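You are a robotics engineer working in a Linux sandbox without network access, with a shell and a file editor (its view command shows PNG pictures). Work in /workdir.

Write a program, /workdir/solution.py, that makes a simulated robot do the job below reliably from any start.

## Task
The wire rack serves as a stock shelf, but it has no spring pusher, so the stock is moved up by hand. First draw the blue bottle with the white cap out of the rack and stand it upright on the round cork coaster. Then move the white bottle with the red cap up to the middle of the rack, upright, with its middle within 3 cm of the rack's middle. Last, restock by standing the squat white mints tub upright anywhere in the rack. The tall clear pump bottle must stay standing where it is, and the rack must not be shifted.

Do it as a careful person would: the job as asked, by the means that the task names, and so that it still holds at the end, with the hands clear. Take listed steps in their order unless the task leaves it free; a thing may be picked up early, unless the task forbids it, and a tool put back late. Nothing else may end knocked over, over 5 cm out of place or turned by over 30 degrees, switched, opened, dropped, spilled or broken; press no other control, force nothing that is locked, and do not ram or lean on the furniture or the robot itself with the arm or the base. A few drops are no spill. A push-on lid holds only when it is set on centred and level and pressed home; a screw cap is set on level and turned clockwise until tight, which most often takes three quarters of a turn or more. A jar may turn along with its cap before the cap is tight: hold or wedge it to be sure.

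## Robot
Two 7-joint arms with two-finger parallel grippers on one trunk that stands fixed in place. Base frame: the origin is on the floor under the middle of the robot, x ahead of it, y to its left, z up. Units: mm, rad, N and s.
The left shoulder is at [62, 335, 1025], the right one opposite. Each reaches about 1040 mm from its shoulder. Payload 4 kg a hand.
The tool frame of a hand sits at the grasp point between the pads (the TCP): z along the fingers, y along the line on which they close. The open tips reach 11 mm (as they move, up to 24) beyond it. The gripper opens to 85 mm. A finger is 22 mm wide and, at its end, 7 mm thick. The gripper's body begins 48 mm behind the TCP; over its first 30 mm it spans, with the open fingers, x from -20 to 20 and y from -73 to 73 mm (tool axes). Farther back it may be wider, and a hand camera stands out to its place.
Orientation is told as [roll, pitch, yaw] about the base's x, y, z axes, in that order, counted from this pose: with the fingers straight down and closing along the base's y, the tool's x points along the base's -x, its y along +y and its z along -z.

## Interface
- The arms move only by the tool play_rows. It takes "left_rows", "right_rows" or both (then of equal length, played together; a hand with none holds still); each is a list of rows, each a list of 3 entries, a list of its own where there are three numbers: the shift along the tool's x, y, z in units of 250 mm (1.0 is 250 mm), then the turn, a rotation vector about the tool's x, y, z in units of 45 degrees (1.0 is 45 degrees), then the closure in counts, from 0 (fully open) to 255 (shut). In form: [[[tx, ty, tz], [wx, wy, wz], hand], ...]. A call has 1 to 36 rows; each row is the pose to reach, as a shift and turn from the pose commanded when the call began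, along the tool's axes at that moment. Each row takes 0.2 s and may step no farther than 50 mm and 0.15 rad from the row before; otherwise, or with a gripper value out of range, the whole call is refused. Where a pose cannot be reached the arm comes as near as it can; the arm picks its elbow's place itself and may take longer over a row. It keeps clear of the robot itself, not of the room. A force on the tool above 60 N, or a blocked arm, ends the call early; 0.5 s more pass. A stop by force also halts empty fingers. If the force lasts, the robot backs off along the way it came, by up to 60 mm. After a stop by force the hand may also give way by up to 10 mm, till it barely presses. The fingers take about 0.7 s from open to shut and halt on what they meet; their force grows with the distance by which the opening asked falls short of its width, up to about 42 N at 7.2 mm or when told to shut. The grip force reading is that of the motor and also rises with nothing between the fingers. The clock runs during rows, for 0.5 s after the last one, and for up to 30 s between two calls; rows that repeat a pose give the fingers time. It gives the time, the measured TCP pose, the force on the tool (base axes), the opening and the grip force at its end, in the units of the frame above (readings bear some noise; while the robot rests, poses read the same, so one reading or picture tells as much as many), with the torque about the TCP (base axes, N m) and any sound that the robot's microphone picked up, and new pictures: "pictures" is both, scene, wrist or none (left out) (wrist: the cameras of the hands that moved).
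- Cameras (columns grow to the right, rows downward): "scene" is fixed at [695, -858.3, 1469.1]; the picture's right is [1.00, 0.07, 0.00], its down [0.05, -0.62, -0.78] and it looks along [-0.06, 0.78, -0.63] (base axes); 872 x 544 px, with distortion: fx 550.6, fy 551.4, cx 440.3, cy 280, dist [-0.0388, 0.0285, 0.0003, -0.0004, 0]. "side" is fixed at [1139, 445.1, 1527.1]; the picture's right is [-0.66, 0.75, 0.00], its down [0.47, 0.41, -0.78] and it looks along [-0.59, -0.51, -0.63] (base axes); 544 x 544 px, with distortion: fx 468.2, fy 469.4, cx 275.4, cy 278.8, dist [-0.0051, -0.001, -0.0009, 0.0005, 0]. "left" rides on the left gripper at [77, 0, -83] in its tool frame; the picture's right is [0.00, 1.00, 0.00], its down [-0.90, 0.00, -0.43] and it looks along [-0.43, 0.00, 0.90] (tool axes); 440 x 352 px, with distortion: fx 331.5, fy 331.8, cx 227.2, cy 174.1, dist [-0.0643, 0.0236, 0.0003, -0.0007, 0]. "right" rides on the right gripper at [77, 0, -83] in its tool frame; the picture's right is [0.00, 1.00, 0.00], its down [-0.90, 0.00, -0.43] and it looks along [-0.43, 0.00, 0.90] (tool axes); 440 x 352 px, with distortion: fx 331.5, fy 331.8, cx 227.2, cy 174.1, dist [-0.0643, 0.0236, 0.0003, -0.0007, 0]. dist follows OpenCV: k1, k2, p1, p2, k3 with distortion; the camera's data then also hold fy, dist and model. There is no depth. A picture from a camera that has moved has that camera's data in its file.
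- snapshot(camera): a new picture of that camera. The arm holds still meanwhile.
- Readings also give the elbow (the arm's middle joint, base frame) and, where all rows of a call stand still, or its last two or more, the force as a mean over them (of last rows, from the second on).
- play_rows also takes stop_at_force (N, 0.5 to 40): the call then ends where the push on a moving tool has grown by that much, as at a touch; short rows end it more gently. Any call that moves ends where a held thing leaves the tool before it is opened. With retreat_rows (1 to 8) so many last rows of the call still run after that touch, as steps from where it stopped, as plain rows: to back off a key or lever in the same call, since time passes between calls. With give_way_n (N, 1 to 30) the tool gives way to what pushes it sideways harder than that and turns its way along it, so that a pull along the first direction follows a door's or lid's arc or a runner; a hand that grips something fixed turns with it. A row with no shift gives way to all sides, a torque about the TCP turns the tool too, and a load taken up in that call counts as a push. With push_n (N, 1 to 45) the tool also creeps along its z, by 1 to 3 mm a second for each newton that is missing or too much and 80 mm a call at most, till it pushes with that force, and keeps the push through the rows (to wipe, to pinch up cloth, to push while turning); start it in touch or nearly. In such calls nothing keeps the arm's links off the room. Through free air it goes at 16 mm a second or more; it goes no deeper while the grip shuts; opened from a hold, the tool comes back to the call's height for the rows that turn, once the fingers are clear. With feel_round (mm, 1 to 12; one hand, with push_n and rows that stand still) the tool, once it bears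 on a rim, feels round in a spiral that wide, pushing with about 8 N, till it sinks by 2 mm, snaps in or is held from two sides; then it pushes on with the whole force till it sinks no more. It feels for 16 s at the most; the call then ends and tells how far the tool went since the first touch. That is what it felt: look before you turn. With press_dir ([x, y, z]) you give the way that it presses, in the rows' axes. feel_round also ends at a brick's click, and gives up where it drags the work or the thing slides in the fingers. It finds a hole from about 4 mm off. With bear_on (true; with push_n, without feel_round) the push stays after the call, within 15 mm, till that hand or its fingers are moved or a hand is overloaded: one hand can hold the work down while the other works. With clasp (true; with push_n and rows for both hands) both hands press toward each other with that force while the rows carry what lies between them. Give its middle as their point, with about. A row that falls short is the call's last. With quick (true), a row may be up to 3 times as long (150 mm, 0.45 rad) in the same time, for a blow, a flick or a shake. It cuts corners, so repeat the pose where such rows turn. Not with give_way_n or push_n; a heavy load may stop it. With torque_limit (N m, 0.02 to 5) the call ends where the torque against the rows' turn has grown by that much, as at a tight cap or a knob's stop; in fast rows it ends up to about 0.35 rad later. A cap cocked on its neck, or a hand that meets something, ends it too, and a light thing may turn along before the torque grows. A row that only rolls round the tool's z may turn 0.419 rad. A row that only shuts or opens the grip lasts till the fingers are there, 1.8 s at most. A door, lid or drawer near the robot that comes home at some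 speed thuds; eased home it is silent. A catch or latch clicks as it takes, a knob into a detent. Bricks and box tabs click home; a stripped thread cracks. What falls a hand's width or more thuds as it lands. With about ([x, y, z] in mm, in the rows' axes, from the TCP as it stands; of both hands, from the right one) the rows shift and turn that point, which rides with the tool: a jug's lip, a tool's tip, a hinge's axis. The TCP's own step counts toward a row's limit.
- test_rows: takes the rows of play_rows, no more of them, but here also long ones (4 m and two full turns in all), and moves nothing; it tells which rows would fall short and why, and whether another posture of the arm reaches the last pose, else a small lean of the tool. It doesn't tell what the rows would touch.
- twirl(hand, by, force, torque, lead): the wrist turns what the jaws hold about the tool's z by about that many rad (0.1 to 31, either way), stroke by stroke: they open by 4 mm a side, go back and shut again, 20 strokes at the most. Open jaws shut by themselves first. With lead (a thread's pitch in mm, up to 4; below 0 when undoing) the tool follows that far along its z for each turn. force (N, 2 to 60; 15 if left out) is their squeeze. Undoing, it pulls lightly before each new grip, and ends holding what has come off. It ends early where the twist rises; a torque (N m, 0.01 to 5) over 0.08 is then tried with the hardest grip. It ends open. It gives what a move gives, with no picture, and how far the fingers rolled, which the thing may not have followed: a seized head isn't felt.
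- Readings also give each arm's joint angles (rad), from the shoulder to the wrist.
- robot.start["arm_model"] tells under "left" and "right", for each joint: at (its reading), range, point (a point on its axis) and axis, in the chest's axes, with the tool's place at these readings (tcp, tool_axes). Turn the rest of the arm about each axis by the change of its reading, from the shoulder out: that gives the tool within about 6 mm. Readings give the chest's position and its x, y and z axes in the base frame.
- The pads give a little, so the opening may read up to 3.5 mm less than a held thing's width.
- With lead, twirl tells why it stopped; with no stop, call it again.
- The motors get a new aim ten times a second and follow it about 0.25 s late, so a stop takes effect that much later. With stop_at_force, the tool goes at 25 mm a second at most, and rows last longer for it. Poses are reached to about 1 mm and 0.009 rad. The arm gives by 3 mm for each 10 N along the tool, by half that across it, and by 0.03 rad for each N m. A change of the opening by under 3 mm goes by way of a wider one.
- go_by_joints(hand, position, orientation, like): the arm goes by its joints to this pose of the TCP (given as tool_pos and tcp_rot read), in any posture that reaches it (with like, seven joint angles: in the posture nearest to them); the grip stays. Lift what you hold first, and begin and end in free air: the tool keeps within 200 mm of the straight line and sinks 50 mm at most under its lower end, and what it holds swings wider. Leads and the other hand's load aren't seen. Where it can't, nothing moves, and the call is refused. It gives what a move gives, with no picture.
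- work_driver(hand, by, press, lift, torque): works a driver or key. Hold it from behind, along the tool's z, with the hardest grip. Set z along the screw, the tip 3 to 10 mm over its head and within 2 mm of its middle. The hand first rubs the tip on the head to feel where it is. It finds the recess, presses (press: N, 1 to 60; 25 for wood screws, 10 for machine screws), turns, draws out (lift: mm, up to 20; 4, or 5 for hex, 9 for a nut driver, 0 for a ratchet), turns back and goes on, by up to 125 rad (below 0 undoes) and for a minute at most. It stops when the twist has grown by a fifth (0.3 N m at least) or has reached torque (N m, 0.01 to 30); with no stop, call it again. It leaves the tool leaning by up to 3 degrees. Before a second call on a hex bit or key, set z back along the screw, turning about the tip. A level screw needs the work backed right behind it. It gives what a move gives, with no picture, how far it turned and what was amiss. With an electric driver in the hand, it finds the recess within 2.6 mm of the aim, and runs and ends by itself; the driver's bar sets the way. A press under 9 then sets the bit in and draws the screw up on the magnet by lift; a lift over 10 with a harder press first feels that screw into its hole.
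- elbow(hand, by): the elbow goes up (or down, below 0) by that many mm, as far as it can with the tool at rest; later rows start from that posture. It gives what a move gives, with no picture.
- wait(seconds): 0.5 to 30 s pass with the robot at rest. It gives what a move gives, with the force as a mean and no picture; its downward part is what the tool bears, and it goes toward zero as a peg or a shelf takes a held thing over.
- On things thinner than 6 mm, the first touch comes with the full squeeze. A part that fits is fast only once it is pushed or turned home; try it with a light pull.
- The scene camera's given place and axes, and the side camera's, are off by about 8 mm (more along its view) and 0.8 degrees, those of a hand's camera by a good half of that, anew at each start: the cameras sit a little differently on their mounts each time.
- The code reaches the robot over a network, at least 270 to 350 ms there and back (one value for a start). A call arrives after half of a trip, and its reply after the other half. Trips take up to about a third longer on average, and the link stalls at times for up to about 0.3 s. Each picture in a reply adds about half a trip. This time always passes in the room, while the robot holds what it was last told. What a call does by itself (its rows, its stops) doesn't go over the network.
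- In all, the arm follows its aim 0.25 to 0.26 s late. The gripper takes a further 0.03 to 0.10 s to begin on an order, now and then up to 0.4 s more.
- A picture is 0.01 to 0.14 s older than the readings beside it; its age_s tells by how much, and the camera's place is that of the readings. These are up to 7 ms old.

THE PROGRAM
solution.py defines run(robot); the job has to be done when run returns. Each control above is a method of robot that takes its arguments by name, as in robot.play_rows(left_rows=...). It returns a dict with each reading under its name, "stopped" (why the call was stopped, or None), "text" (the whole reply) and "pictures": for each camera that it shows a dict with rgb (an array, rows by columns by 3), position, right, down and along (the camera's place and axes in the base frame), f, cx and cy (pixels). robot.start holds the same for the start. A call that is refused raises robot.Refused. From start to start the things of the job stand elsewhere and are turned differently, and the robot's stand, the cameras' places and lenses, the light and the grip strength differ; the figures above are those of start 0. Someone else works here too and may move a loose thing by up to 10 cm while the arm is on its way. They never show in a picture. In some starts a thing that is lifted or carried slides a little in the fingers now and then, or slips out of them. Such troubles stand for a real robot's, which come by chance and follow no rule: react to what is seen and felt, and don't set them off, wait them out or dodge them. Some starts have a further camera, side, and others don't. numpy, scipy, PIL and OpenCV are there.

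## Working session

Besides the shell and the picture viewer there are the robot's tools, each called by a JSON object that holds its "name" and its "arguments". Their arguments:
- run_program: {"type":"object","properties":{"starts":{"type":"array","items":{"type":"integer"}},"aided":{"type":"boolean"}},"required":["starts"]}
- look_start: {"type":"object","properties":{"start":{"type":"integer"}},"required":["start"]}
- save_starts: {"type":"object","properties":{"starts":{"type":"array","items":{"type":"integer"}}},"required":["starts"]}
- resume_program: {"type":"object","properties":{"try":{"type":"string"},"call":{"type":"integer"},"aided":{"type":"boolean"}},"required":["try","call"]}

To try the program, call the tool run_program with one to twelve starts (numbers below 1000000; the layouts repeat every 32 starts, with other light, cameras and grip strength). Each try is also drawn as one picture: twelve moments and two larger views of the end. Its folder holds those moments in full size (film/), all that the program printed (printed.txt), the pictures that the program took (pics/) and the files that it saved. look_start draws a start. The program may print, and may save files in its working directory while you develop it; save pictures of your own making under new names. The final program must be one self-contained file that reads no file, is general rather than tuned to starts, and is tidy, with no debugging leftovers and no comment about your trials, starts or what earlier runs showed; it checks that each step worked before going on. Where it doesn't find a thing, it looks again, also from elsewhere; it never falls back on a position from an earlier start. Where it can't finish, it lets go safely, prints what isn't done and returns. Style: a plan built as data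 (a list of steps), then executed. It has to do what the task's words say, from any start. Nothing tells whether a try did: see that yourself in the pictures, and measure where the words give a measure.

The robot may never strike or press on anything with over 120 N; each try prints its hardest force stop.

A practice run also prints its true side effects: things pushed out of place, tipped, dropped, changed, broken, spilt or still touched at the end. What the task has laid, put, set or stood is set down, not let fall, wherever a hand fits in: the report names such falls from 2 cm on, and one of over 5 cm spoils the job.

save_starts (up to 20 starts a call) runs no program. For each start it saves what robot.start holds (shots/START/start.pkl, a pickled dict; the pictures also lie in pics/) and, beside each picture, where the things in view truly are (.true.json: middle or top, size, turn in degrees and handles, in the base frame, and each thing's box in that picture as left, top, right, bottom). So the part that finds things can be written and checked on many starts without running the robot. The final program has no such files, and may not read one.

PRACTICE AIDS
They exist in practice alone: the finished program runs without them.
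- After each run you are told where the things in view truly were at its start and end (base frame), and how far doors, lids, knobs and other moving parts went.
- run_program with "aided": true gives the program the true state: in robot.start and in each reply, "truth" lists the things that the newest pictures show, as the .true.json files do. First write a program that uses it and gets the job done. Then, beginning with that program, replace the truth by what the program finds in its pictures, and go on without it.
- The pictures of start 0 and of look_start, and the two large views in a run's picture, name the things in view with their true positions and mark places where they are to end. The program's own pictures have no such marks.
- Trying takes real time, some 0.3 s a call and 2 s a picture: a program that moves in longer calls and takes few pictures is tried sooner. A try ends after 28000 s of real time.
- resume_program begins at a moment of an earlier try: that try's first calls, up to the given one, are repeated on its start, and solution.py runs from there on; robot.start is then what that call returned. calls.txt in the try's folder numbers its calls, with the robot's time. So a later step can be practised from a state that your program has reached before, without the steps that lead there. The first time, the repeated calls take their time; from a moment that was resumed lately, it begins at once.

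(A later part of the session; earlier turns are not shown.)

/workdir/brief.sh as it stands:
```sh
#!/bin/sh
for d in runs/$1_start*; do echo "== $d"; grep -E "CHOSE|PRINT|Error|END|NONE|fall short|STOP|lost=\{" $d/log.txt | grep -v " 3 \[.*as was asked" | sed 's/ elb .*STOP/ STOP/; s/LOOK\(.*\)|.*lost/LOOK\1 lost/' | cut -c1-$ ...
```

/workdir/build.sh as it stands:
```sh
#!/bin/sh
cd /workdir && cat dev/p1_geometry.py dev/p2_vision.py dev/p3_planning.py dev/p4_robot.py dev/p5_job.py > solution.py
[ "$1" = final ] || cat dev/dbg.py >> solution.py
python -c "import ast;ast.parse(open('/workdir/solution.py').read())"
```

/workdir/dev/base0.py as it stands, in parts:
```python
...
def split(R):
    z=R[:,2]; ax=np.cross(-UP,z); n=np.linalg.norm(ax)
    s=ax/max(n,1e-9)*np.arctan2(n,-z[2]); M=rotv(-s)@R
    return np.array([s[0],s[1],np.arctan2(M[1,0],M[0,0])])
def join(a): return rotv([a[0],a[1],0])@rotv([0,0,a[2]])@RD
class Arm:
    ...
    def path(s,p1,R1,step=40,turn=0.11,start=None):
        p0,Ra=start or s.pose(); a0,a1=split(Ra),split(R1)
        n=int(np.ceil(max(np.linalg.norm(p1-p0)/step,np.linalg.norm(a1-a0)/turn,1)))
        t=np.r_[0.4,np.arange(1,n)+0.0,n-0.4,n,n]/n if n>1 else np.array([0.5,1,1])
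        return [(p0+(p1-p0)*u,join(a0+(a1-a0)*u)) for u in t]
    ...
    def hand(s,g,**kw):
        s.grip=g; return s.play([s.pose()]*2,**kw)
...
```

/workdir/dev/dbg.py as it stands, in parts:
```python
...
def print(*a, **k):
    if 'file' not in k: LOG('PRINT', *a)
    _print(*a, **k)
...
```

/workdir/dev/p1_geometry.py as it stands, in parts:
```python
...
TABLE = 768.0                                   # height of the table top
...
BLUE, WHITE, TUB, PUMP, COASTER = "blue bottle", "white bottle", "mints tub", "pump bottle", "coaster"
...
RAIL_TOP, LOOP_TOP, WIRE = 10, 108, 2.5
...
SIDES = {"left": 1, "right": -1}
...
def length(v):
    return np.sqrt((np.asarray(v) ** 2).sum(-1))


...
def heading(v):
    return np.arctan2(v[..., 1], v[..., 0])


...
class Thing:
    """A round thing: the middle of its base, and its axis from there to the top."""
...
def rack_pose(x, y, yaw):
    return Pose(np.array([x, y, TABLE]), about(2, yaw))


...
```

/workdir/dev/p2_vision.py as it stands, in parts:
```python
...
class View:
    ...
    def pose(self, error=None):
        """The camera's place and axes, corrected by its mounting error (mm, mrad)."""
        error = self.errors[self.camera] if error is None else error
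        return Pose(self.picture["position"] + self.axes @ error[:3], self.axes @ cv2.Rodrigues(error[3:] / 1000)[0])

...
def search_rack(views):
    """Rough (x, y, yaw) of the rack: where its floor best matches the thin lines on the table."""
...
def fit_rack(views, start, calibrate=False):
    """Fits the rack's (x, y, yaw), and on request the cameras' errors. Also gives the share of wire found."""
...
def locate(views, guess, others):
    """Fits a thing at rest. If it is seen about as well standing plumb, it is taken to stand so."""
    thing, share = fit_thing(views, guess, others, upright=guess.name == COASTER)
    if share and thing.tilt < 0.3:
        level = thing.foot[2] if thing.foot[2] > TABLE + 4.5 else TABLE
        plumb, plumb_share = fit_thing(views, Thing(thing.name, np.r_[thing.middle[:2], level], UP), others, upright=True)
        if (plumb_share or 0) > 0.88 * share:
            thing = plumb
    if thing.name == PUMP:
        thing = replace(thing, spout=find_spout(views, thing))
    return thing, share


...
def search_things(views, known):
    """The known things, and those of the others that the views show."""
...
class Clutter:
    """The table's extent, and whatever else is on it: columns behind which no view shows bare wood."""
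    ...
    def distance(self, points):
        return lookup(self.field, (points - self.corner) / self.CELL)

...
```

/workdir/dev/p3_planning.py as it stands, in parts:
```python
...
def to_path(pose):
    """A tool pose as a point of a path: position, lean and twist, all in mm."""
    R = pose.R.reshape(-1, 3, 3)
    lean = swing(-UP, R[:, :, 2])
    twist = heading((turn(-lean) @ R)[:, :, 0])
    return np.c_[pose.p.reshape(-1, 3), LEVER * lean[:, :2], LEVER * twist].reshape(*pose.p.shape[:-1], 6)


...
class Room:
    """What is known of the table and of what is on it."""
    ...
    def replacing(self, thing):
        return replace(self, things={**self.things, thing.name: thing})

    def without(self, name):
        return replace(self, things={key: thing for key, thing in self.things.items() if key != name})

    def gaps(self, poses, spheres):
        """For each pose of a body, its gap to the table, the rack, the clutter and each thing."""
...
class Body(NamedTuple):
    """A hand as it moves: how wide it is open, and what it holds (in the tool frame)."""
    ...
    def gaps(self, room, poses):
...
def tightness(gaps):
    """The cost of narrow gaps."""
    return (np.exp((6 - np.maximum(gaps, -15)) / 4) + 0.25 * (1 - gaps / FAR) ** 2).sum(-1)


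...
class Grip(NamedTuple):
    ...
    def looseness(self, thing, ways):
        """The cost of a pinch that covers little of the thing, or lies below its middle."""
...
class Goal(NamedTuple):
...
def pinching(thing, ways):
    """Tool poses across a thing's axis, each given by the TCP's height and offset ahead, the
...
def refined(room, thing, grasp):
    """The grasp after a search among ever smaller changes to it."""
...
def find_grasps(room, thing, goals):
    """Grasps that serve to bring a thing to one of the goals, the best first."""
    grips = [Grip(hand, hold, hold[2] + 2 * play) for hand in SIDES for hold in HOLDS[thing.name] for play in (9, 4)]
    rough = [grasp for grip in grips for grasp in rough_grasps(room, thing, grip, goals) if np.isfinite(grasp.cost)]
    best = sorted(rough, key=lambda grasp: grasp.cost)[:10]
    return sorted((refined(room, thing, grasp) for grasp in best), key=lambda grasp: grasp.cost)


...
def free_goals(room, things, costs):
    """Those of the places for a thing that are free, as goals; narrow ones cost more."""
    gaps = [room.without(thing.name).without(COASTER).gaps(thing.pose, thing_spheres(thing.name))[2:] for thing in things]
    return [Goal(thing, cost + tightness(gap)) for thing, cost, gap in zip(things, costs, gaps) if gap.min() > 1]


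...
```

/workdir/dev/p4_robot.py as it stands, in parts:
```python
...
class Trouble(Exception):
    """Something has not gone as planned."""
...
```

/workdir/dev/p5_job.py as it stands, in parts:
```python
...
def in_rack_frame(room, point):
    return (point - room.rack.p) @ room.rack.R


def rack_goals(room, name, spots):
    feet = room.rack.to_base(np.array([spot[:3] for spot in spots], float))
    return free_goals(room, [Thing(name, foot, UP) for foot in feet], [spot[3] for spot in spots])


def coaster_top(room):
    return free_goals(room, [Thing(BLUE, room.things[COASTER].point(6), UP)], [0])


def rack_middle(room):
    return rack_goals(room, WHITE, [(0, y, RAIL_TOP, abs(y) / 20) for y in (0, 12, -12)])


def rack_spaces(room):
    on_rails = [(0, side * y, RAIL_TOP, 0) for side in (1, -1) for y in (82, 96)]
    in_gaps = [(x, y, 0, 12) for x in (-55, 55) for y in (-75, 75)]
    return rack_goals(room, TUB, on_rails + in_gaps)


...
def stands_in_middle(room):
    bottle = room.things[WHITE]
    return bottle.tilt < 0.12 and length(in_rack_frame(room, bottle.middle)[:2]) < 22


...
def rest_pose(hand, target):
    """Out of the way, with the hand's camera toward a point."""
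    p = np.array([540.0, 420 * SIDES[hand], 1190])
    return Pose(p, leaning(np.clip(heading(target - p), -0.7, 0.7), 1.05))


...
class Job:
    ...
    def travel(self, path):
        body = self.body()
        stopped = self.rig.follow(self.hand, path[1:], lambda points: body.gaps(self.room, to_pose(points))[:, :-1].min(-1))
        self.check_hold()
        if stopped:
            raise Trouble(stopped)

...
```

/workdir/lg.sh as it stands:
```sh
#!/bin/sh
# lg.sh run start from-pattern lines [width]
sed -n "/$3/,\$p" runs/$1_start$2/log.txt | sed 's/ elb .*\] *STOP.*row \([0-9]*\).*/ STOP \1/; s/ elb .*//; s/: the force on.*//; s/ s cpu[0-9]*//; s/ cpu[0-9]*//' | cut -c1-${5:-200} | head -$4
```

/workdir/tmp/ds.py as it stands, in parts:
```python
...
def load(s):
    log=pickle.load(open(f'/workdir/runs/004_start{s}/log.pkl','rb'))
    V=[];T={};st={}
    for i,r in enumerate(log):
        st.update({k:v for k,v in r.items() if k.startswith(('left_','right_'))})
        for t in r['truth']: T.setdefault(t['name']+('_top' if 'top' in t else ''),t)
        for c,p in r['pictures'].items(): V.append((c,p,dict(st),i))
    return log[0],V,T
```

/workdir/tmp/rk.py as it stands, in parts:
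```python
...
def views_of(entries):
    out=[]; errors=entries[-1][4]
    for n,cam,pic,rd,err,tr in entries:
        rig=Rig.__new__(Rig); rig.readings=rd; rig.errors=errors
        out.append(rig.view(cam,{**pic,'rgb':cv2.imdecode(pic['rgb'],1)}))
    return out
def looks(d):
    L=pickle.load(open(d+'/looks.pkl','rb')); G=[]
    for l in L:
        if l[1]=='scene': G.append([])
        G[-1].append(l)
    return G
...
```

View /workdir/tmp/a.png

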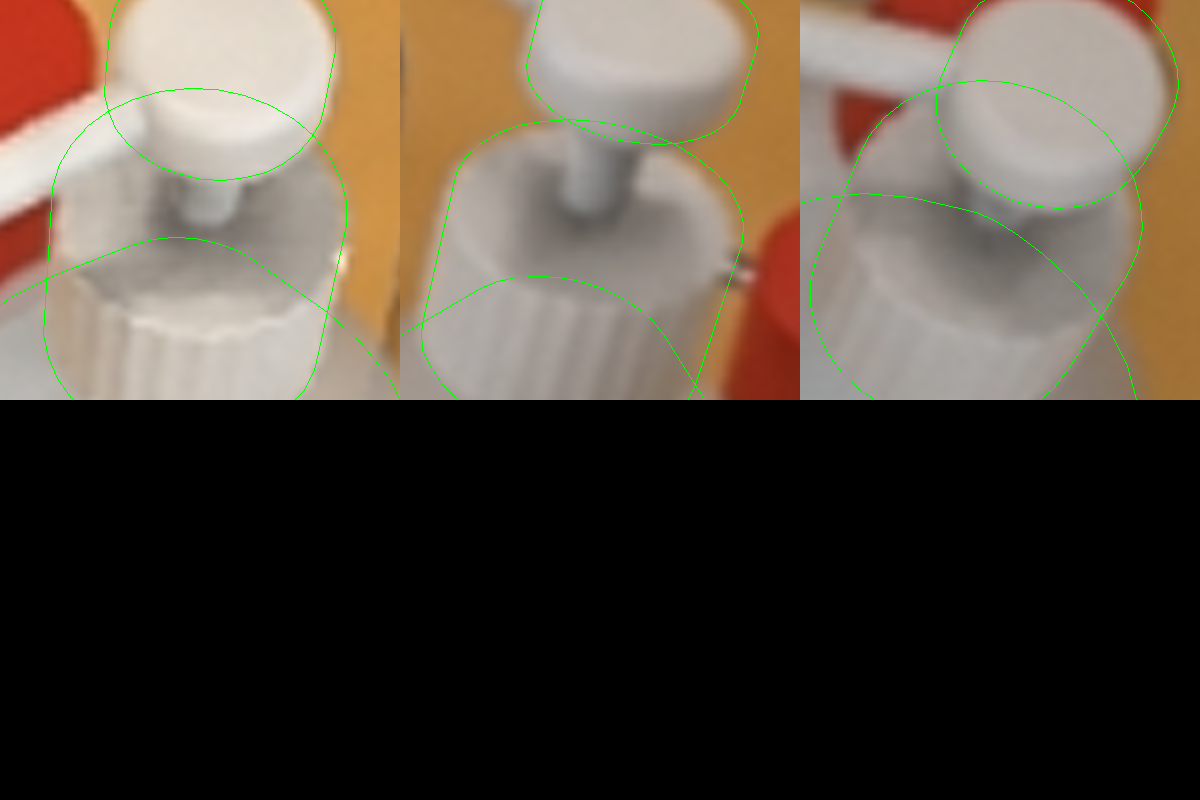

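```bash
cd /workdir && cat > tmp/rw.py <<'E'
# rooms as perceived in runs
import os
src=open('/workdir/tmp/rk.py').read().split("if __name__")[0]; exec(src)
exec(open('/workdir/dev/p5_job.py').read())
def room_of(d):
    f=f'/workdir/tmp/room_{os.path.basename(d)}.pkl'
    if not os.path.exists(f):
        G=looks(d); V=views_of([(*e[:4],G[2][0][4],e[5]) for e in G[1]]); place,_=fit_rack(V,search_rack(V)); T=search_things(V,{})
        C=Clutter(V,rack_pose(*place),list(T.values())); pickle.dump((place,{n:(t.foot,t.axis,t.spout) for n,t in T.items()},C.__dict__),open(f,'wb'))
    place,T,c=pickle.load(open(f,'rb')); C=Clutter.__new__(Clutter); C.__dict__=c; rack=rack_pose(*place)
    return Room(rack,{n:Thing(n,*v) for n,v in T.items()},C,{h:rest_pose(h,rack.p) for h in SIDES})
def desc(room,g,name):
    t=room.things[name]; pick,place=pinching(t,g.ways[0]),pinching(g.goal.thing,g.ways[1]); z=pick.R[:,2]; z2=place.R[:,2]; b=Body(g.grip.hand,g.grip.opening)
    gp=b.gaps(room.without(name),pick); gq=b.gaps(room.without(name),place)
    return f"{b.hand[0]} c{g.cost:.1f} h{g.ways[0,0]:.0f}{g.ways[0,1]:+.0f} loose{g.grip.looseness(t,g.ways[0]):.1f} op{g.grip.opening-g.grip.hold[2]:.0f} lean{np.degrees(g.ways[0,2]):.0f} az{np.degrees(heading(z)):.0f}>{np.degrees(heading(z2)):.0f} {'^' if g.ways[0,3]==0 else 'v'} tab/rack/th{np.array([gp[0],gp[1],gp[3:-3].min()])} put{gq[:-1].min():.1f} reach{gp[-1]-2:.0f}/{gq[-1]-2:.0f}"
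E
cat > tmp/j.py <<'E'
exec(open('/workdir/tmp/rw.py').read())
for d in sys.argv[1:]:
    room=room_of('/workdir/runs/'+d); room=room.replacing(coaster_top(room)[0].thing); t=room.things[WHITE]
    for k in range(2):
        t0=time.time(); gs=find_grasps(room,t,rack_middle(room)); print(d,round(time.time()-t0,1))
        for g in gs[:3]:
            print('  ',desc(room,g,WHITE)); g=refined(room,t,refined(room,t,g)); print('     >',desc(room,g,WHITE))
E
(python tmp/j.py 011_start113 > tmp/o1.txt 2>&1 &); python tmp/j.py 011_start124; sleep 5; cat tmp/o1.txt
```

```text
011_start124 6.8
   l c18.0 h34-13 loose1.8 op8 lean63 az-58>-53 ^ tab/rack/th[ 4.   0.4 60. ] put2.3 reach3/58
     > l c18.0 h34-13 loose1.8 op8 lean63 az-58>-53 ^ tab/rack/th[ 4.   0.4 60. ] put2.3 reach3/58
   l c21.8 h26-14 loose2.3 op18 lean61 az-61>-48 ^ tab/rack/th[ 4.2 -1.4 60. ] put-1.3 reach3/58
     > l c20.5 h30-13 loose2.0 op18 lean61 az-60>-48 ^ tab/rack/th[ 3.7 -1.1 60. ] put-0.5 reach2/58
   l c27.1 h20-13 loose2.2 op8 lean59 az-62>-48 ^ tab/rack/th[ 4.4 -3.5 60. ] put-0.1 reach4/58
     > l c23.2 h29-12 loose1.7 op8 lean61 az-61>-48 ^ tab/rack/th[ 3.9 -0.9 60. ] put-0.5 reach1/58
011_start124 6.2
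   l c17.7 h27-15 loose3.3 op18 lean61 az-60>-53 ^ tab/rack/th[ 5.3 -0.7 60. ] put2.1 reach4/58
     > l c17.2 h29-14 loose2.6 op18 lean61 az-61>-54 ^ tab/rack/th[ 4.7 -0.8 60. ] put3.1 reach2/58
   l c18.2 h34-14 loose2.2 op8 lean64 az-58>-53 ^ tab/rack/th[ 4.7  1.  60. ] put0.9 reach5/58
     > l c17.8 h35-14 loose2.0 op8 lean63 az-59>-53 ^ tab/rack/th[ 4.7  1.1 60. ] put2.5 reach2/58
   l c21.4 h29-14 loose2.1 op18 lean62 az-60>-48 ^ tab/rack/th[ 3.8 -1.1 60. ] put-1.5 reach4/58
     > l c20.8 h30-14 loose2.2 op18 lean61 az-61>-48 ^ tab/rack/th[ 4.2 -1.1 60. ] put-0.3 reach1/58
011_start113 6.2
   r c27.1 h134+9 loose2.7 op18 lean29 az-6>17 ^ tab/rack/th[60.   6.3 -5.5] put16.2 reach0/58
     > r c26.4 h135+10 loose3.3 op18 lean29 az-5>17 ^ tab/rack/th[60.   7.  -5.5] put16.7 reach3/58
   r c32.7 h132+10 loose2.6 op8 lean28 az3>28 ^ tab/rack/th[60.   4.  -5.7] put26.6 reach-1/58
     > r c29.9 h134+9 loose2.6 op8 lean28 az-1>28 ^ tab/rack/th[60.   6.  -5.5] put27.3 reach0/58
   r c99.9 h127+14 loose34.2 op8 lean31 az19>27 ^ tab/rack/th[60.  -0.2 -7.5] put18.5 reach-1/58
     > r c25.7 h152+1 loose6.1 op8 lean28 az-9>25 ^ tab/rack/th[60.  24.  -3.6] put28.6 reach0/58
011_start113 5.7
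   r c26.7 h134+8 loose1.8 op18 lean29 az-2>30 ^ tab/rack/th[60.   8.1 -5.5] put15.5 reach3/58
     > r c26.7 h134+9 loose2.1 op18 lean29 az-2>30 ^ tab/rack/th[60.   8.3 -5.5] put15.5 reach3/58
   r c26.8 h134+10 loose3.4 op18 lean29 az0>24 ^ tab/rack/th[60.   8.4 -5.4] put24.0 reach3/58
     > r c26.8 h134+10 loose3.4 op18 lean29 az0>24 ^ tab/rack/th[60.   8.4 -5.4] put24.0 reach3/58
   r c32.9 h132+7 loose0.9 op8 lean27 az-1>21 ^ tab/rack/th[60.   5.8 -5.5] put36.0 reach-2/58
     > r c29.7 h134+8 loose1.5 op8 lean28 az-3>22 ^ tab/rack/th[60.   6.1 -5.5] put34.5 reach0/58
```

```bash
cd /workdir && python - <<'E'
import re
def sub(f,a,b,n=1):
    s=open(f).read(); assert s.count(a)>=1,(f,a); open(f,'w').write(s.replace(a,b,n))
P5='dev/p5_job.py'; P2='dev/p2_vision.py'; P3='dev/p3_planning.py'
sub(P2,"        level = thing.foot[2] if thing.foot[2] > TABLE + 4.5 else TABLE\n","        raised = thing.foot[2] > TABLE + 4.5 or any(other.distance(thing.foot) < 3 for other in others)\n        level = thing.foot[2] if raised else TABLE\n")
sub(P5,"""    return rack_goals(room, WHITE, [(0, y, RAIL_TOP, abs(y) / 20) for y in (0, 12, -12)])""",
"""    spots = [(x, y, RAIL_TOP, abs(x) / 3 + (y / 16) ** 2) for x in (0, 4, -4) for y in (0, 11, -11, 21, -21)]
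    return rack_goals(room, WHITE, spots)[:3]""")
sub(P5,"return rack_goals(room, TUB, on_rails + in_gaps)","return rack_goals(room, TUB, on_rails + in_gaps)[:6]")
sub(P5,"length(in_rack_frame(room, bottle.middle)[:2]) < 22","length(in_rack_frame(room, bottle.middle)[:2]) < 26")
sub(P3,'''as goals; narrow ones cost more."""''','''as goals, the best first. Narrow ones cost more."""''')
sub(P3,"    return [Goal(thing, cost + tightness(gap)) for thing, cost, gap in zip(things, costs, gaps) if gap.min() > 1]",
"    goals = [Goal(thing, cost + tightness(gap)) for thing, cost, gap in zip(things, costs, gaps) if gap.min() > 1]\n    return sorted(goals, key=lambda goal: goal.cost)")
sub(P5,"        if stopped:\n            raise Trouble(stopped)","        if stopped and length(to_path(self.rig.pose(self.hand)) - path[-1]) > 7:\n            raise Trouble(stopped)")
E
./build.sh; cat > tmp/j.py <<'E'
exec(open('/workdir/tmp/rw.py').read())
for d in sys.argv[1:]:
    room=room_of('/workdir/runs/'+d); room=room.replacing(coaster_top(room)[0].thing); t=room.things[WHITE]
    print([(in_rack_frame(room,g.thing.foot),round(g.cost,1)) for g in rack_middle(room)])
    g=find_grasps(room,t,rack_middle(room))[0]; print(desc(room,g,WHITE))
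E
python tmp/j.py 011_start114 011_start106
```

```text
[(array([-4., 21., 10.]), np.float64(5.4)), (array([ -4., -21.,  10.]), np.float64(5.4))]
l c8.3 h132-9 loose0.6 op18 lean55 az-57>-57 ^ tab/rack/th[60.  27.3 12.3] put18.0 reach40/58
[(array([-4.,  0., 10.]), np.float64(3.0)), (array([ -4., -11.,  10.]), np.float64(3.0)), (array([-4., 11., 10.]), np.float64(3.1))]
l c5.7 h130-7 loose0.5 op18 lean52 az-52>-39 ^ tab/rack/th[60.  32.1 13.8] put20.8 reach51/58
```

{"name": "run_program", "arguments": {"starts": [1010,2034,3003,4005,5007,6012,7013,8014]}}

```text
start 1010: the program ran to its end; ended at 269 s after 112 calls; force stops 0; side effects: none; picture: runs/012_start1010/film.png
truly, at the start (base frame, mm): hand lotion bottle middle [752.0, 65.0, 825.0], turned -90.0 degrees; coaster top [843.0, 466.0, 774.0], turned -146.0 degrees; lens cleaner bottle middle [892.0, 65.0, 825.0], turned -90.0 degrees; wire rack top [822.0, -5.0, 778.0], turned -90.0 degrees; mints tub middle [770.0, -220.0, 794.0], turned -90.0 degrees; hand gel bottle middle [887.0, -5.0, 851.0], turned -88.0 degrees; hand lotion cap middle [752.0, 65.0, 892.0], turned -90.0 degrees; mints cap middle [770.0, -220.0, 820.0], turned -90.0 degrees
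truly, at the end (base frame, mm): hand lotion bottle middle [844.0, 463.0, 831.0], turned -89.0 degrees; coaster top [843.0, 466.0, 774.0], turned -146.0 degrees; lens cleaner bottle middle [817.0, 6.0, 836.0], turned -79.0 degrees; wire rack top [822.0, -5.0, 778.0], turned -90.0 degrees; mints tub middle [820.0, -86.0, 805.0], turned -94.0 degrees; hand gel bottle middle [887.0, -5.0, 851.0], turned -88.0 degrees; hand lotion cap middle [844.0, 463.0, 898.0], turned -89.0 degrees
truly, parts that move: gel pump slides from 0 (shut) to 14 (open) mm: -0 at the start, -0 to -0 on the way, -0 at the end; latch of network plug A turns from 0 (shut) to 4 (open) degrees: -0 at the start, -0 to -0 on the way, -0 at the end

start 2034: the program ran to its end; ended at 319 s after 142 calls; force stops 0; side effects: none; picture: runs/012_start2034/film.png
truly, at the start (base frame, mm): hand lotion bottle middle [752.0, 65.0, 825.0], turned -90.0 degrees; coaster top [843.0, 466.0, 774.0], turned -146.0 degrees; lens cleaner bottle middle [892.0, 65.0, 825.0], turned -90.0 degrees; wire rack top [822.0, -5.0, 778.0], turned -90.0 degrees; mints tub middle [770.0, -220.0, 794.0], turned -90.0 degrees; hand gel bottle middle [887.0, -6.0, 851.0], turned -88.0 degrees; hand lotion cap middle [752.0, 65.0, 892.0], turned -90.0 degrees
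truly, at the end (base frame, mm): hand lotion bottle middle [843.0, 467.0, 831.0], turned -90.0 degrees; coaster top [843.0, 466.0, 774.0], turned -146.0 degrees; lens cleaner bottle middle [817.0, 17.0, 836.0], turned -89.0 degrees; wire rack top [822.0, -5.0, 778.0], turned -90.0 degrees; mints tub middle [821.0, -89.0, 805.0], turned -93.0 degrees; hand gel bottle middle [887.0, -6.0, 851.0], turned -88.0 degrees; hand lotion cap middle [843.0, 467.0, 898.0], turned -90.0 degrees
truly, parts that move: gel pump slides from 0 (shut) to 14 (open) mm: -0 at the start, -0 to -0 on the way, -0 at the end; latch of network plug A turns from 0 (shut) to 4 (open) degrees: -0 at the start, -0 to -0 on the way, -0 at the end

start 3003: the program ran to its end; ended at 271 s after 112 calls; force stops 0; side effects: none; picture: runs/012_start3003/film.png
truly, at the start (base frame, mm): hand lotion bottle middle [841.0, 88.0, 795.0], turned 172.0 degrees; coaster top [818.0, 557.0, 774.0], turned 27.0 degrees; lens cleaner bottle middle [942.0, 179.0, 825.0], turned -90.0 degrees; wire rack top [877.0, 97.0, 778.0], turned -90.0 degrees; mints tub middle [820.0, -196.0, 794.0], turned -90.0 degrees; hand gel bottle middle [915.0, 1.0, 843.0], turned -73.0 degrees
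truly, at the end (base frame, mm): hand lotion bottle middle [817.0, 556.0, 831.0], turned -180.0 degrees; coaster top [818.0, 557.0, 774.0], turned 27.0 degrees; lens cleaner bottle middle [877.0, 105.0, 836.0], turned -90.0 degrees; wire rack top [877.0, 97.0, 778.0], turned -90.0 degrees; mints tub middle [880.0, 179.0, 804.0], turned -72.0 degrees; hand gel bottle middle [915.0, 1.0, 843.0], turned -73.0 degrees; hand lotion cap middle [817.0, 556.0, 898.0], turned -180.0 degrees
truly, parts that move: gel pump slides from 0 (shut) to 14 (open) mm: -0 at the start, -0 to -0 on the way, -0 at the end; latch of network plug A turns from 0 (shut) to 4 (open) degrees: -0 at the start, -0 to -0 on the way, -0 at the end

start 4005: the program ran to its end; ended at 250 s after 111 calls; force stops 0; side effects: none; picture: runs/012_start4005/film.png
truly, at the start (base frame, mm): hand lotion bottle middle [801.0, 126.0, 825.0], turned -90.0 degrees; coaster top [789.0, 498.0, 774.0], turned 96.0 degrees; lens cleaner bottle middle [907.0, 123.0, 825.0], turned -90.0 degrees; wire rack top [837.0, 36.0, 778.0], turned -90.0 degrees; mints tub middle [820.0, -249.0, 794.0], turned -90.0 degrees; hand gel bottle middle [1017.0, -45.0, 848.0], turned -90.0 degrees
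truly, at the end (base frame, mm): hand lotion bottle middle [788.0, 498.0, 831.0], turned -89.0 degrees; coaster top [789.0, 498.0, 774.0], turned 96.0 degrees; lens cleaner bottle middle [837.0, 35.0, 836.0], turned -91.0 degrees; wire rack top [837.0, 36.0, 778.0], turned -90.0 degrees; mints tub middle [835.0, -46.0, 805.0], turned -88.0 degrees; hand gel bottle middle [1017.0, -45.0, 848.0], turned -90.0 degrees; hand lotion cap middle [788.0, 498.0, 898.0], turned -89.0 degrees
truly, parts that move: gel pump slides from 0 (shut) to 14 (open) mm: -0 at the start, -0 to -0 on the way, -0 at the end; latch of network plug A turns from 0 (shut) to 4 (open) degrees: -0 at the start, -0 to -0 on the way, -0 at the end

start 5007: the program ran to its end; ended at 250 s after 111 calls; force stops 0; side effects: none; picture: runs/012_start5007/film.png
truly, at the start (base frame, mm): hand lotion bottle middle [872.0, -16.0, 825.0], turned -92.0 degrees; coaster top [779.0, 532.0, 774.0], turned -81.0 degrees; lens cleaner bottle middle [971.0, -15.0, 825.0], turned -90.0 degrees; wire rack top [831.0, -15.0, 778.0], turned -90.0 degrees; mints tub middle [849.0, -300.0, 794.0], turned -90.0 degrees; hand gel bottle middle [1007.0, -96.0, 848.0], turned -90.0 degrees
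truly, at the end (base frame, mm): hand lotion bottle middle [780.0, 534.0, 831.0], turned -93.0 degrees; coaster top [779.0, 532.0, 774.0], turned -81.0 degrees; lens cleaner bottle middle [831.0, -15.0, 836.0], turned -89.0 degrees; wire rack top [831.0, -15.0, 778.0], turned -90.0 degrees; mints tub middle [827.0, -96.0, 805.0], turned -79.0 degrees; hand gel bottle middle [1007.0, -96.0, 848.0], turned -90.0 degrees; hand lotion cap middle [780.0, 534.0, 898.0], turned -93.0 degrees
truly, parts that move: gel pump slides from 0 (shut) to 14 (open) mm: -0 at the start, -0 to -0 on the way, -0 at the end; latch of network plug A turns from 0 (shut) to 4 (open) degrees: -0 at the start, -0 to -0 on the way, -0 at the end

start 6012: the program ran to its end; ended at 378 s after 142 calls; force stops 0; side effects: none; picture: runs/012_start6012/film.png
truly, at the start (base frame, mm): hand lotion bottle middle [760.0, -57.0, 794.0], turned 17.0 degrees; coaster top [883.0, 310.0, 774.0], turned -57.0 degrees; lens cleaner bottle middle [878.0, -58.0, 796.0], turned 7.0 degrees; wire rack top [822.0, -134.0, 778.0], turned -90.0 degrees; mints tub middle [770.0, -419.0, 794.0], turned -90.0 degrees; hand gel bottle middle [876.0, -217.0, 848.0], turned -89.0 degrees; mints cap middle [770.0, -419.0, 820.0], turned -90.0 degrees; gel pump middle [876.0, -208.0, 961.0], slid to -0.0 (shut 0.0, open 14.0)
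truly, at the end (base frame, mm): hand lotion bottle middle [881.0, 309.0, 831.0], turned -112.0 degrees; coaster top [883.0, 310.0, 774.0], turned -57.0 degrees; lens cleaner bottle middle [822.0, -135.0, 836.0], turned -121.0 degrees; wire rack top [822.0, -134.0, 778.0], turned -90.0 degrees; mints tub middle [823.0, -38.0, 804.0], turned -88.0 degrees; hand gel bottle middle [876.0, -217.0, 848.0], turned -89.0 degrees
truly, parts that move: gel pump slides from 0 (shut) to 14 (open) mm: -0 at the start, -0 to -0 on the way, -0 at the end; latch of network plug A turns from 0 (shut) to 4 (open) degrees: -0 at the start, -0 to -0 on the way, -0 at the end

start 7013: the program ran to its end; ended at 262 s after 111 calls; force stops 0; side effects: none; picture: runs/012_start7013/film.png
truly, at the start (base frame, mm): hand lotion bottle middle [801.0, 126.0, 825.0], turned -90.0 degrees; coaster top [789.0, 498.0, 774.0], turned 96.0 degrees; lens cleaner bottle middle [907.0, 123.0, 825.0], turned -90.0 degrees; wire rack top [837.0, 36.0, 778.0], turned -90.0 degrees; mints tub middle [820.0, -249.0, 794.0], turned -90.0 degrees; hand gel bottle middle [1017.0, -45.0, 848.0], turned -90.0 degrees; hand lotion cap middle [801.0, 126.0, 892.0], turned -90.0 degrees
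truly, at the end (base frame, mm): hand lotion bottle middle [787.0, 497.0, 831.0], turned -92.0 degrees; coaster top [789.0, 498.0, 774.0], turned 96.0 degrees; lens cleaner bottle middle [837.0, 35.0, 836.0], turned -91.0 degrees; wire rack top [837.0, 36.0, 778.0], turned -90.0 degrees; mints tub middle [835.0, -46.0, 805.0], turned -88.0 degrees; hand gel bottle middle [1017.0, -45.0, 848.0], turned -90.0 degrees; hand lotion cap middle [787.0, 497.0, 898.0], turned -92.0 degrees
truly, parts that move: gel pump slides from 0 (shut) to 14 (open) mm: -0 at the start, -0 to -0 on the way, -0 at the end; latch of network plug A turns from 0 (shut) to 4 (open) degrees: -0 at the start, -0 to -0 on the way, -0 at the end

start 8014: the program ran to its end; ended at 253 s after 111 calls; force stops 0; side effects: none; picture: runs/012_start8014/film.png
truly, at the start (base frame, mm): hand lotion bottle middle [757.0, -100.0, 825.0], turned -90.0 degrees; coaster top [690.0, 359.0, 774.0], turned -134.0 degrees; lens cleaner bottle middle [889.0, -109.0, 825.0], turned -91.0 degrees; wire rack top [822.0, -19.0, 778.0], turned -90.0 degrees; mints tub middle [770.0, -394.0, 794.0], turned -90.0 degrees; hand gel bottle middle [877.0, -225.0, 848.0], turned -90.0 degrees; hand lotion cap middle [757.0, -100.0, 892.0], turned -90.0 degrees; mints cap middle [770.0, -394.0, 820.0], turned -90.0 degrees; gel pump middle [877.0, -217.0, 961.0], slid to -0.0 (shut 0.0, open 14.0); gel pump collar middle [877.0, -225.0, 860.0], turned -90.0 degrees
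truly, at the end (base frame, mm): hand lotion bottle middle [690.0, 358.0, 831.0], turned -91.0 degrees; coaster top [690.0, 359.0, 774.0], turned -134.0 degrees; lens cleaner bottle middle [821.0, -19.0, 836.0], turned -90.0 degrees; wire rack top [822.0, -19.0, 778.0], turned -90.0 degrees; mints tub middle [821.0, -101.0, 805.0], turned -84.0 degrees; hand gel bottle middle [877.0, -225.0, 848.0], turned -90.0 degrees; hand lotion cap middle [690.0, 358.0, 898.0], turned -91.0 degrees; coaster middle [690.0, 359.0, 771.0], turned -134.0 degrees
truly, parts that move: gel pump slides from 0 (shut) to 14 (open) mm: -0 at the start, -0 to -0 on the way, -0 at the end
```

```bash
cd /workdir && cat > tmp/scan.py <<'E'
import sys,re,glob
for pat in sys.argv[1:]:
  for d in sorted(glob.glob(f'/workdir/runs/{pat}*')):
    o=[]; first=True
    for l in open(d+'/log.txt'):
        if 'LOOK' in l:
            if first: first=False; continue
            n=l.split()[0][1:]; head=l.split('|')[0]
            for m in re.finditer(r' (bl|wh|pu|mi|co)([\d.]+|None)/([\d.]+)',head):
                if float(m[3])>(9 if m[1]=='mi' else 6) or (m[2]!='None' and float(m[2])<(0.25 if m[1]=='co' else 0.45)): o.append(f'{n}:{m[0].strip()}')
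        if 'CHOSE' in l and re.search(r'\]R',l): o.append('relay')
        if 'PRINT' in l: o.append('P')
    print(d.split('/')[-1],*o[:16])
E
python tmp/scan.py 007 010 011 012; ./brief.sh 012 140 | grep -A5 "2034\|1010"
```

```text
007_start35
007_start36 34:bl0.39/3.2 40:bl0.4/1.0
007_start40
007_start41 34:bl0.62/7.5
007_start52 34:bl0.38/7.3 40:bl0.41/2.7 40:co0.22/0.4 48:bl0.64/6.3
007_start55
007_start59 relay
007_start62
010_start75 103:wh0.43/5.2
010_start81 P P P P P P P P P
010_start90
010_start96
011_start106
011_start111
011_start113 P relay P
011_start114 34:bl0.62/21.6 P P P P P P P P P
011_start120
011_start121
011_start124 P relay 86:bl0.76/6.2 86:wh0.66/6.1
011_start125 34:bl0.4/4.9 40:bl0.44/1.3
012_start1010
012_start2034 67:bl0.8/7.2 76:bl0.79/11.2 99:mi0.51/17.5 104:mi0.55/12.9 122:mi0.49/14.2 127:mi0.54/12.2
012_start3003
012_start4005 34:wh0.77/6.1
012_start5007
012_start6012 34:bl0.53/7.6 relay
012_start7013
012_start8014
== runs/012_start1010
[19 48s cpu30] CHOSE blue bottle l c1.7 h128-0 play9.0 lean41^ spin[2.1 1.8] goal[843.2 466.8 774. ] 8.4s
[50 129s cpu59] CHOSE white bottle l c8.1 h133-9 play9.0 lean53^ spin[-58.5 -47.8] goal[816.6   5.3 778. ] 16.2s
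[82 201s cpu83] CHOSE mints tub r c2.8 h54-0 play9.0 lean21^ spin[57.6 53.6] goal[818.3 -87.7 778. ] 11.0s
[112 266s cpu96] END
== runs/012_start2034
[19 47s cpu32] CHOSE blue bottle l c1.7 h128-0 play9.0 lean41^ spin[2.1 1.8] goal[844.5 465.  774. ] 9.9s
[50 128s cpu60] CHOSE white bottle l c8.3 h132-7 play9.0 lean52^ spin[-58.2 -58.3] goal[818.   15.3 778. ] 16.2s
[77 192s cpu82] CHOSE mints tub r c2.9 h52-1 play9.0 lean32v spin[72.  71.1] goal[819.5 -87.8 778. ] 11.3s
[142 316s cpu112] END
== runs/012_start3003
```

```bash
cd /workdir && ./lg.sh 012 2034 "CHOSE mints" 80 600 | sed 's/blue\[.*mint\[/mint[/; s/coas\[.*//; s/R\[.*mi0/mi0/' | grep -v "path\|go_b" | cut -c1-120 | head -48; grep "^\[34 " runs/011_start114/log.txt | head -2| cut -c1-330; grep -c . runs/012_start2034/calls.txt; grep -l "side" runs/01*/calls.txt | wc -l; python - <<'E'
import pickle,glob
print([d[-14:-10]+':'+''.join(sorted({l[1][:2] for l in pickle.load(open(d,'rb'))})) for d in sorted(glob.glob('/workdir/runs/01[012]*/looks.pkl'))])
E
```

```text
[77 192s] CHOSE mints tub r c2.9 h52-1 play9.0 lean32v spin[72.  71.1] goal[819.5 -87.8 778. ] 11.3s
[78 210s]    play r 2  [539.9, -420.0, 1190.1] F [0.7, -0.3, -0.7] op 68.9
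[79 216s]    play r 28  [754.1, -252.0, 875.3] F [1.0, -0.6, -0.5] op 68.9
[83 216s] LOOK 1.9s mi0.84/2.4 co0.48/1.6 co0.49/0.0 | mint[ 770 -221    0]t0 
[84 223s]    play r 2  [759.6, -244.0, 857.5] F [-0.4, -0.2, -0.3] op 68.9
[85 225s]    play r 7 5 [769.8, -222.2, 819.7] F [-0.5, 0.3, 0.0] op 68.9
[86 227s]    play r 2  [769.6, -222.2, 820.1] F [-0.2, 0.5, 0.0] op 51.0
[86 227s]   place 0.7 [819.  -88.1 778. ]
[87 231s]    play r 4 5 [769.2, -226.6, 835.3] F [0.5, 0.4, 0.1] op 51.0
[88 234s]    play r 12  [802.3, -95.4, 892.4] F [0.6, -0.1, -0.8] op 51.0
[92 234s] LOOK 2.2s mi0.79/5.6 co0.58/1.7 co0.47/0.0 | mint[807 -95  74]t8 
[92 234s]   place 4.9 [818.8 -87.8 778. ]
[93 242s]    play r 3  [813.6, -92.0, 856.1] F [0.1, 0.8, -0.9] op 51.0
[94 243s]    play r 3 5 [820.1, -93.5, 841.9] F [-0.5, -0.5, 0.4] op 51.0
[95 246s]    play r 15 3 [820.1, -92.7, 832.7] F [0.3, -0.5, 0.0] op 51.0 STOP 11
[99 246s] LOOK 1.9s mi0.51/17.5 co0.57/1.7 co0.58/0.1 | mint[818 -72  22]t17 
[100 252s]    play r 4 5 [820.1, -93.0, 845.9] F [-0.1, -0.7, -0.7] op 51.0
[104 252s] LOOK 2.2s mi0.55/12.9 co0.58/1.6 co0.58/0.1 | mint[817 -82  27]t13 
[104 252s]   place 0.8 [ 818.9 -101.7  778. ]
[105 259s]    play r 1 5 [817.7, -93.6, 848.6] F [0.0, 0.0, -0.3] op 51.0
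[106 261s]    play r 4  [816.7, -100.9, 843.9] F [0.4, 0.1, -0.6] op 51.0
[107 264s]    play r 15 3 [817.2, -101.7, 833.4] F [0.5, 0.3, 0.7] op 51.0 STOP 12
[111 264s] LOOK 2.1s mi0.54/5.2 co0.57/1.6 co0.58/0.0 | mint[ 818 -105   14]t8 
[112 270s]    play r 4 5 [818.1, -100.7, 847.6] F [0.0, -0.2, -0.6] op 51.0
[116 270s] LOOK 2.0s mi0.55/3.0 co0.59/1.6 co0.59/0.0 | mint[ 820 -106   29]t12 
[116 270s]   place 2.9 [819.  -87.8 778. ]
[117 277s]    play r 5  [821.2, -92.9, 843.0] F [-1.1, -0.2, -0.2] op 51.0
[118 280s]    play r 15 3 [821.1, -93.6, 832.4] F [-0.5, -0.5, 0.6] op 51.0 STOP 11
[122 280s] LOOK 1.8s mi0.49/14.2 co0.45/1.6 co0.45/0.0 | mint[820 -76  20]t17 
[123 286s]    play r 4 5 [821.0, -93.0, 846.2] F [0.4, 0.8, -0.2] op 51.0
[127 286s] LOOK 2.1s mi0.54/12.2 co0.46/1.6 co0.47/0.0 | mint[820 -85  26]t6 
[127 286s]   place 1.0 [819.2 -87.9 778. ]
[128 293s]    play r 4  [819.3, -89.7, 843.0] F [-0.2, 0.5, -0.1] op 51.0
[129 296s]    play r 15 3 [819.9, -90.3, 831.7] F [-0.3, 0.2, 1.2] op 51.0 STOP 13
[133 296s] LOOK 1.8s mi0.75/3.0 co0.58/1.7 co0.56/0.0 | mint[819 -88  11]t0 
[134 302s]    play r 2  [820.0, -90.2, 831.7] F [0.5, 0.7, 0.3] op 69.7
[135 306s]    play r 6 5 [809.9, -96.7, 868.4] F [0.8, -0.1, 0.0] op 69.7
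[136 313s]    play r 30  [540.1, -420.1, 1189.4] F [0.4, 0.1, 0.8] op 69.7
[137 314s]    play r 2  [540.1, -420.2, 1189.4] F [0.3, 0.2, 0.2] op 84.9
[142 316s] LOOK 1.9s mi0.75/2.1 co0.53/1.4 co0.52/0.1 | mint[819 -88  11]t0 
[142 316s] END
[34 101s cpu38] LOOK 1.8s R[822.1  -5.1]-1.4/0.77 bl0.62/21.6 wh0.81/0.7 pu0.71/1.0 mi0.92/2.1 co0.46/2.6 co0.46/0.0 | blue[844 432  39]t2 err[0.5 0.1 2. ]/1 whit[893  65   0]t0 err[ 1.1 -0.3  0.5]/0 pump[877  -7   5]t8 err[1.2 0.7 1.3]/-1 mint[ 771 -220    0]t0 err[0.6 0.1 0. ]/0 coas[844 467   0]t0 err[1.  1.4 0. ]/0 lost=
[34 101s cpu38]   place 0.2 [844.  467.4 774. ]
142
0
['rt75:leriscsi', 'rt81:leriscsi', 'rt90:leriscsi', 'rt96:leriscsi', 't106:leriscsi', 't111:leriscsi', 't113:leriscsi', 't114:leriscsi', 't120:leriscsi', 't121:leriscsi', 't124:leriscsi', 't125:leriscsi', '1010:leriscsi', '2034:leriscsi', '3003:leriscsi', '4005:leriscsi', '5007:leriscsi', '6012:leriscsi', '7013:leriscsi', '8014:leriscsi']
```

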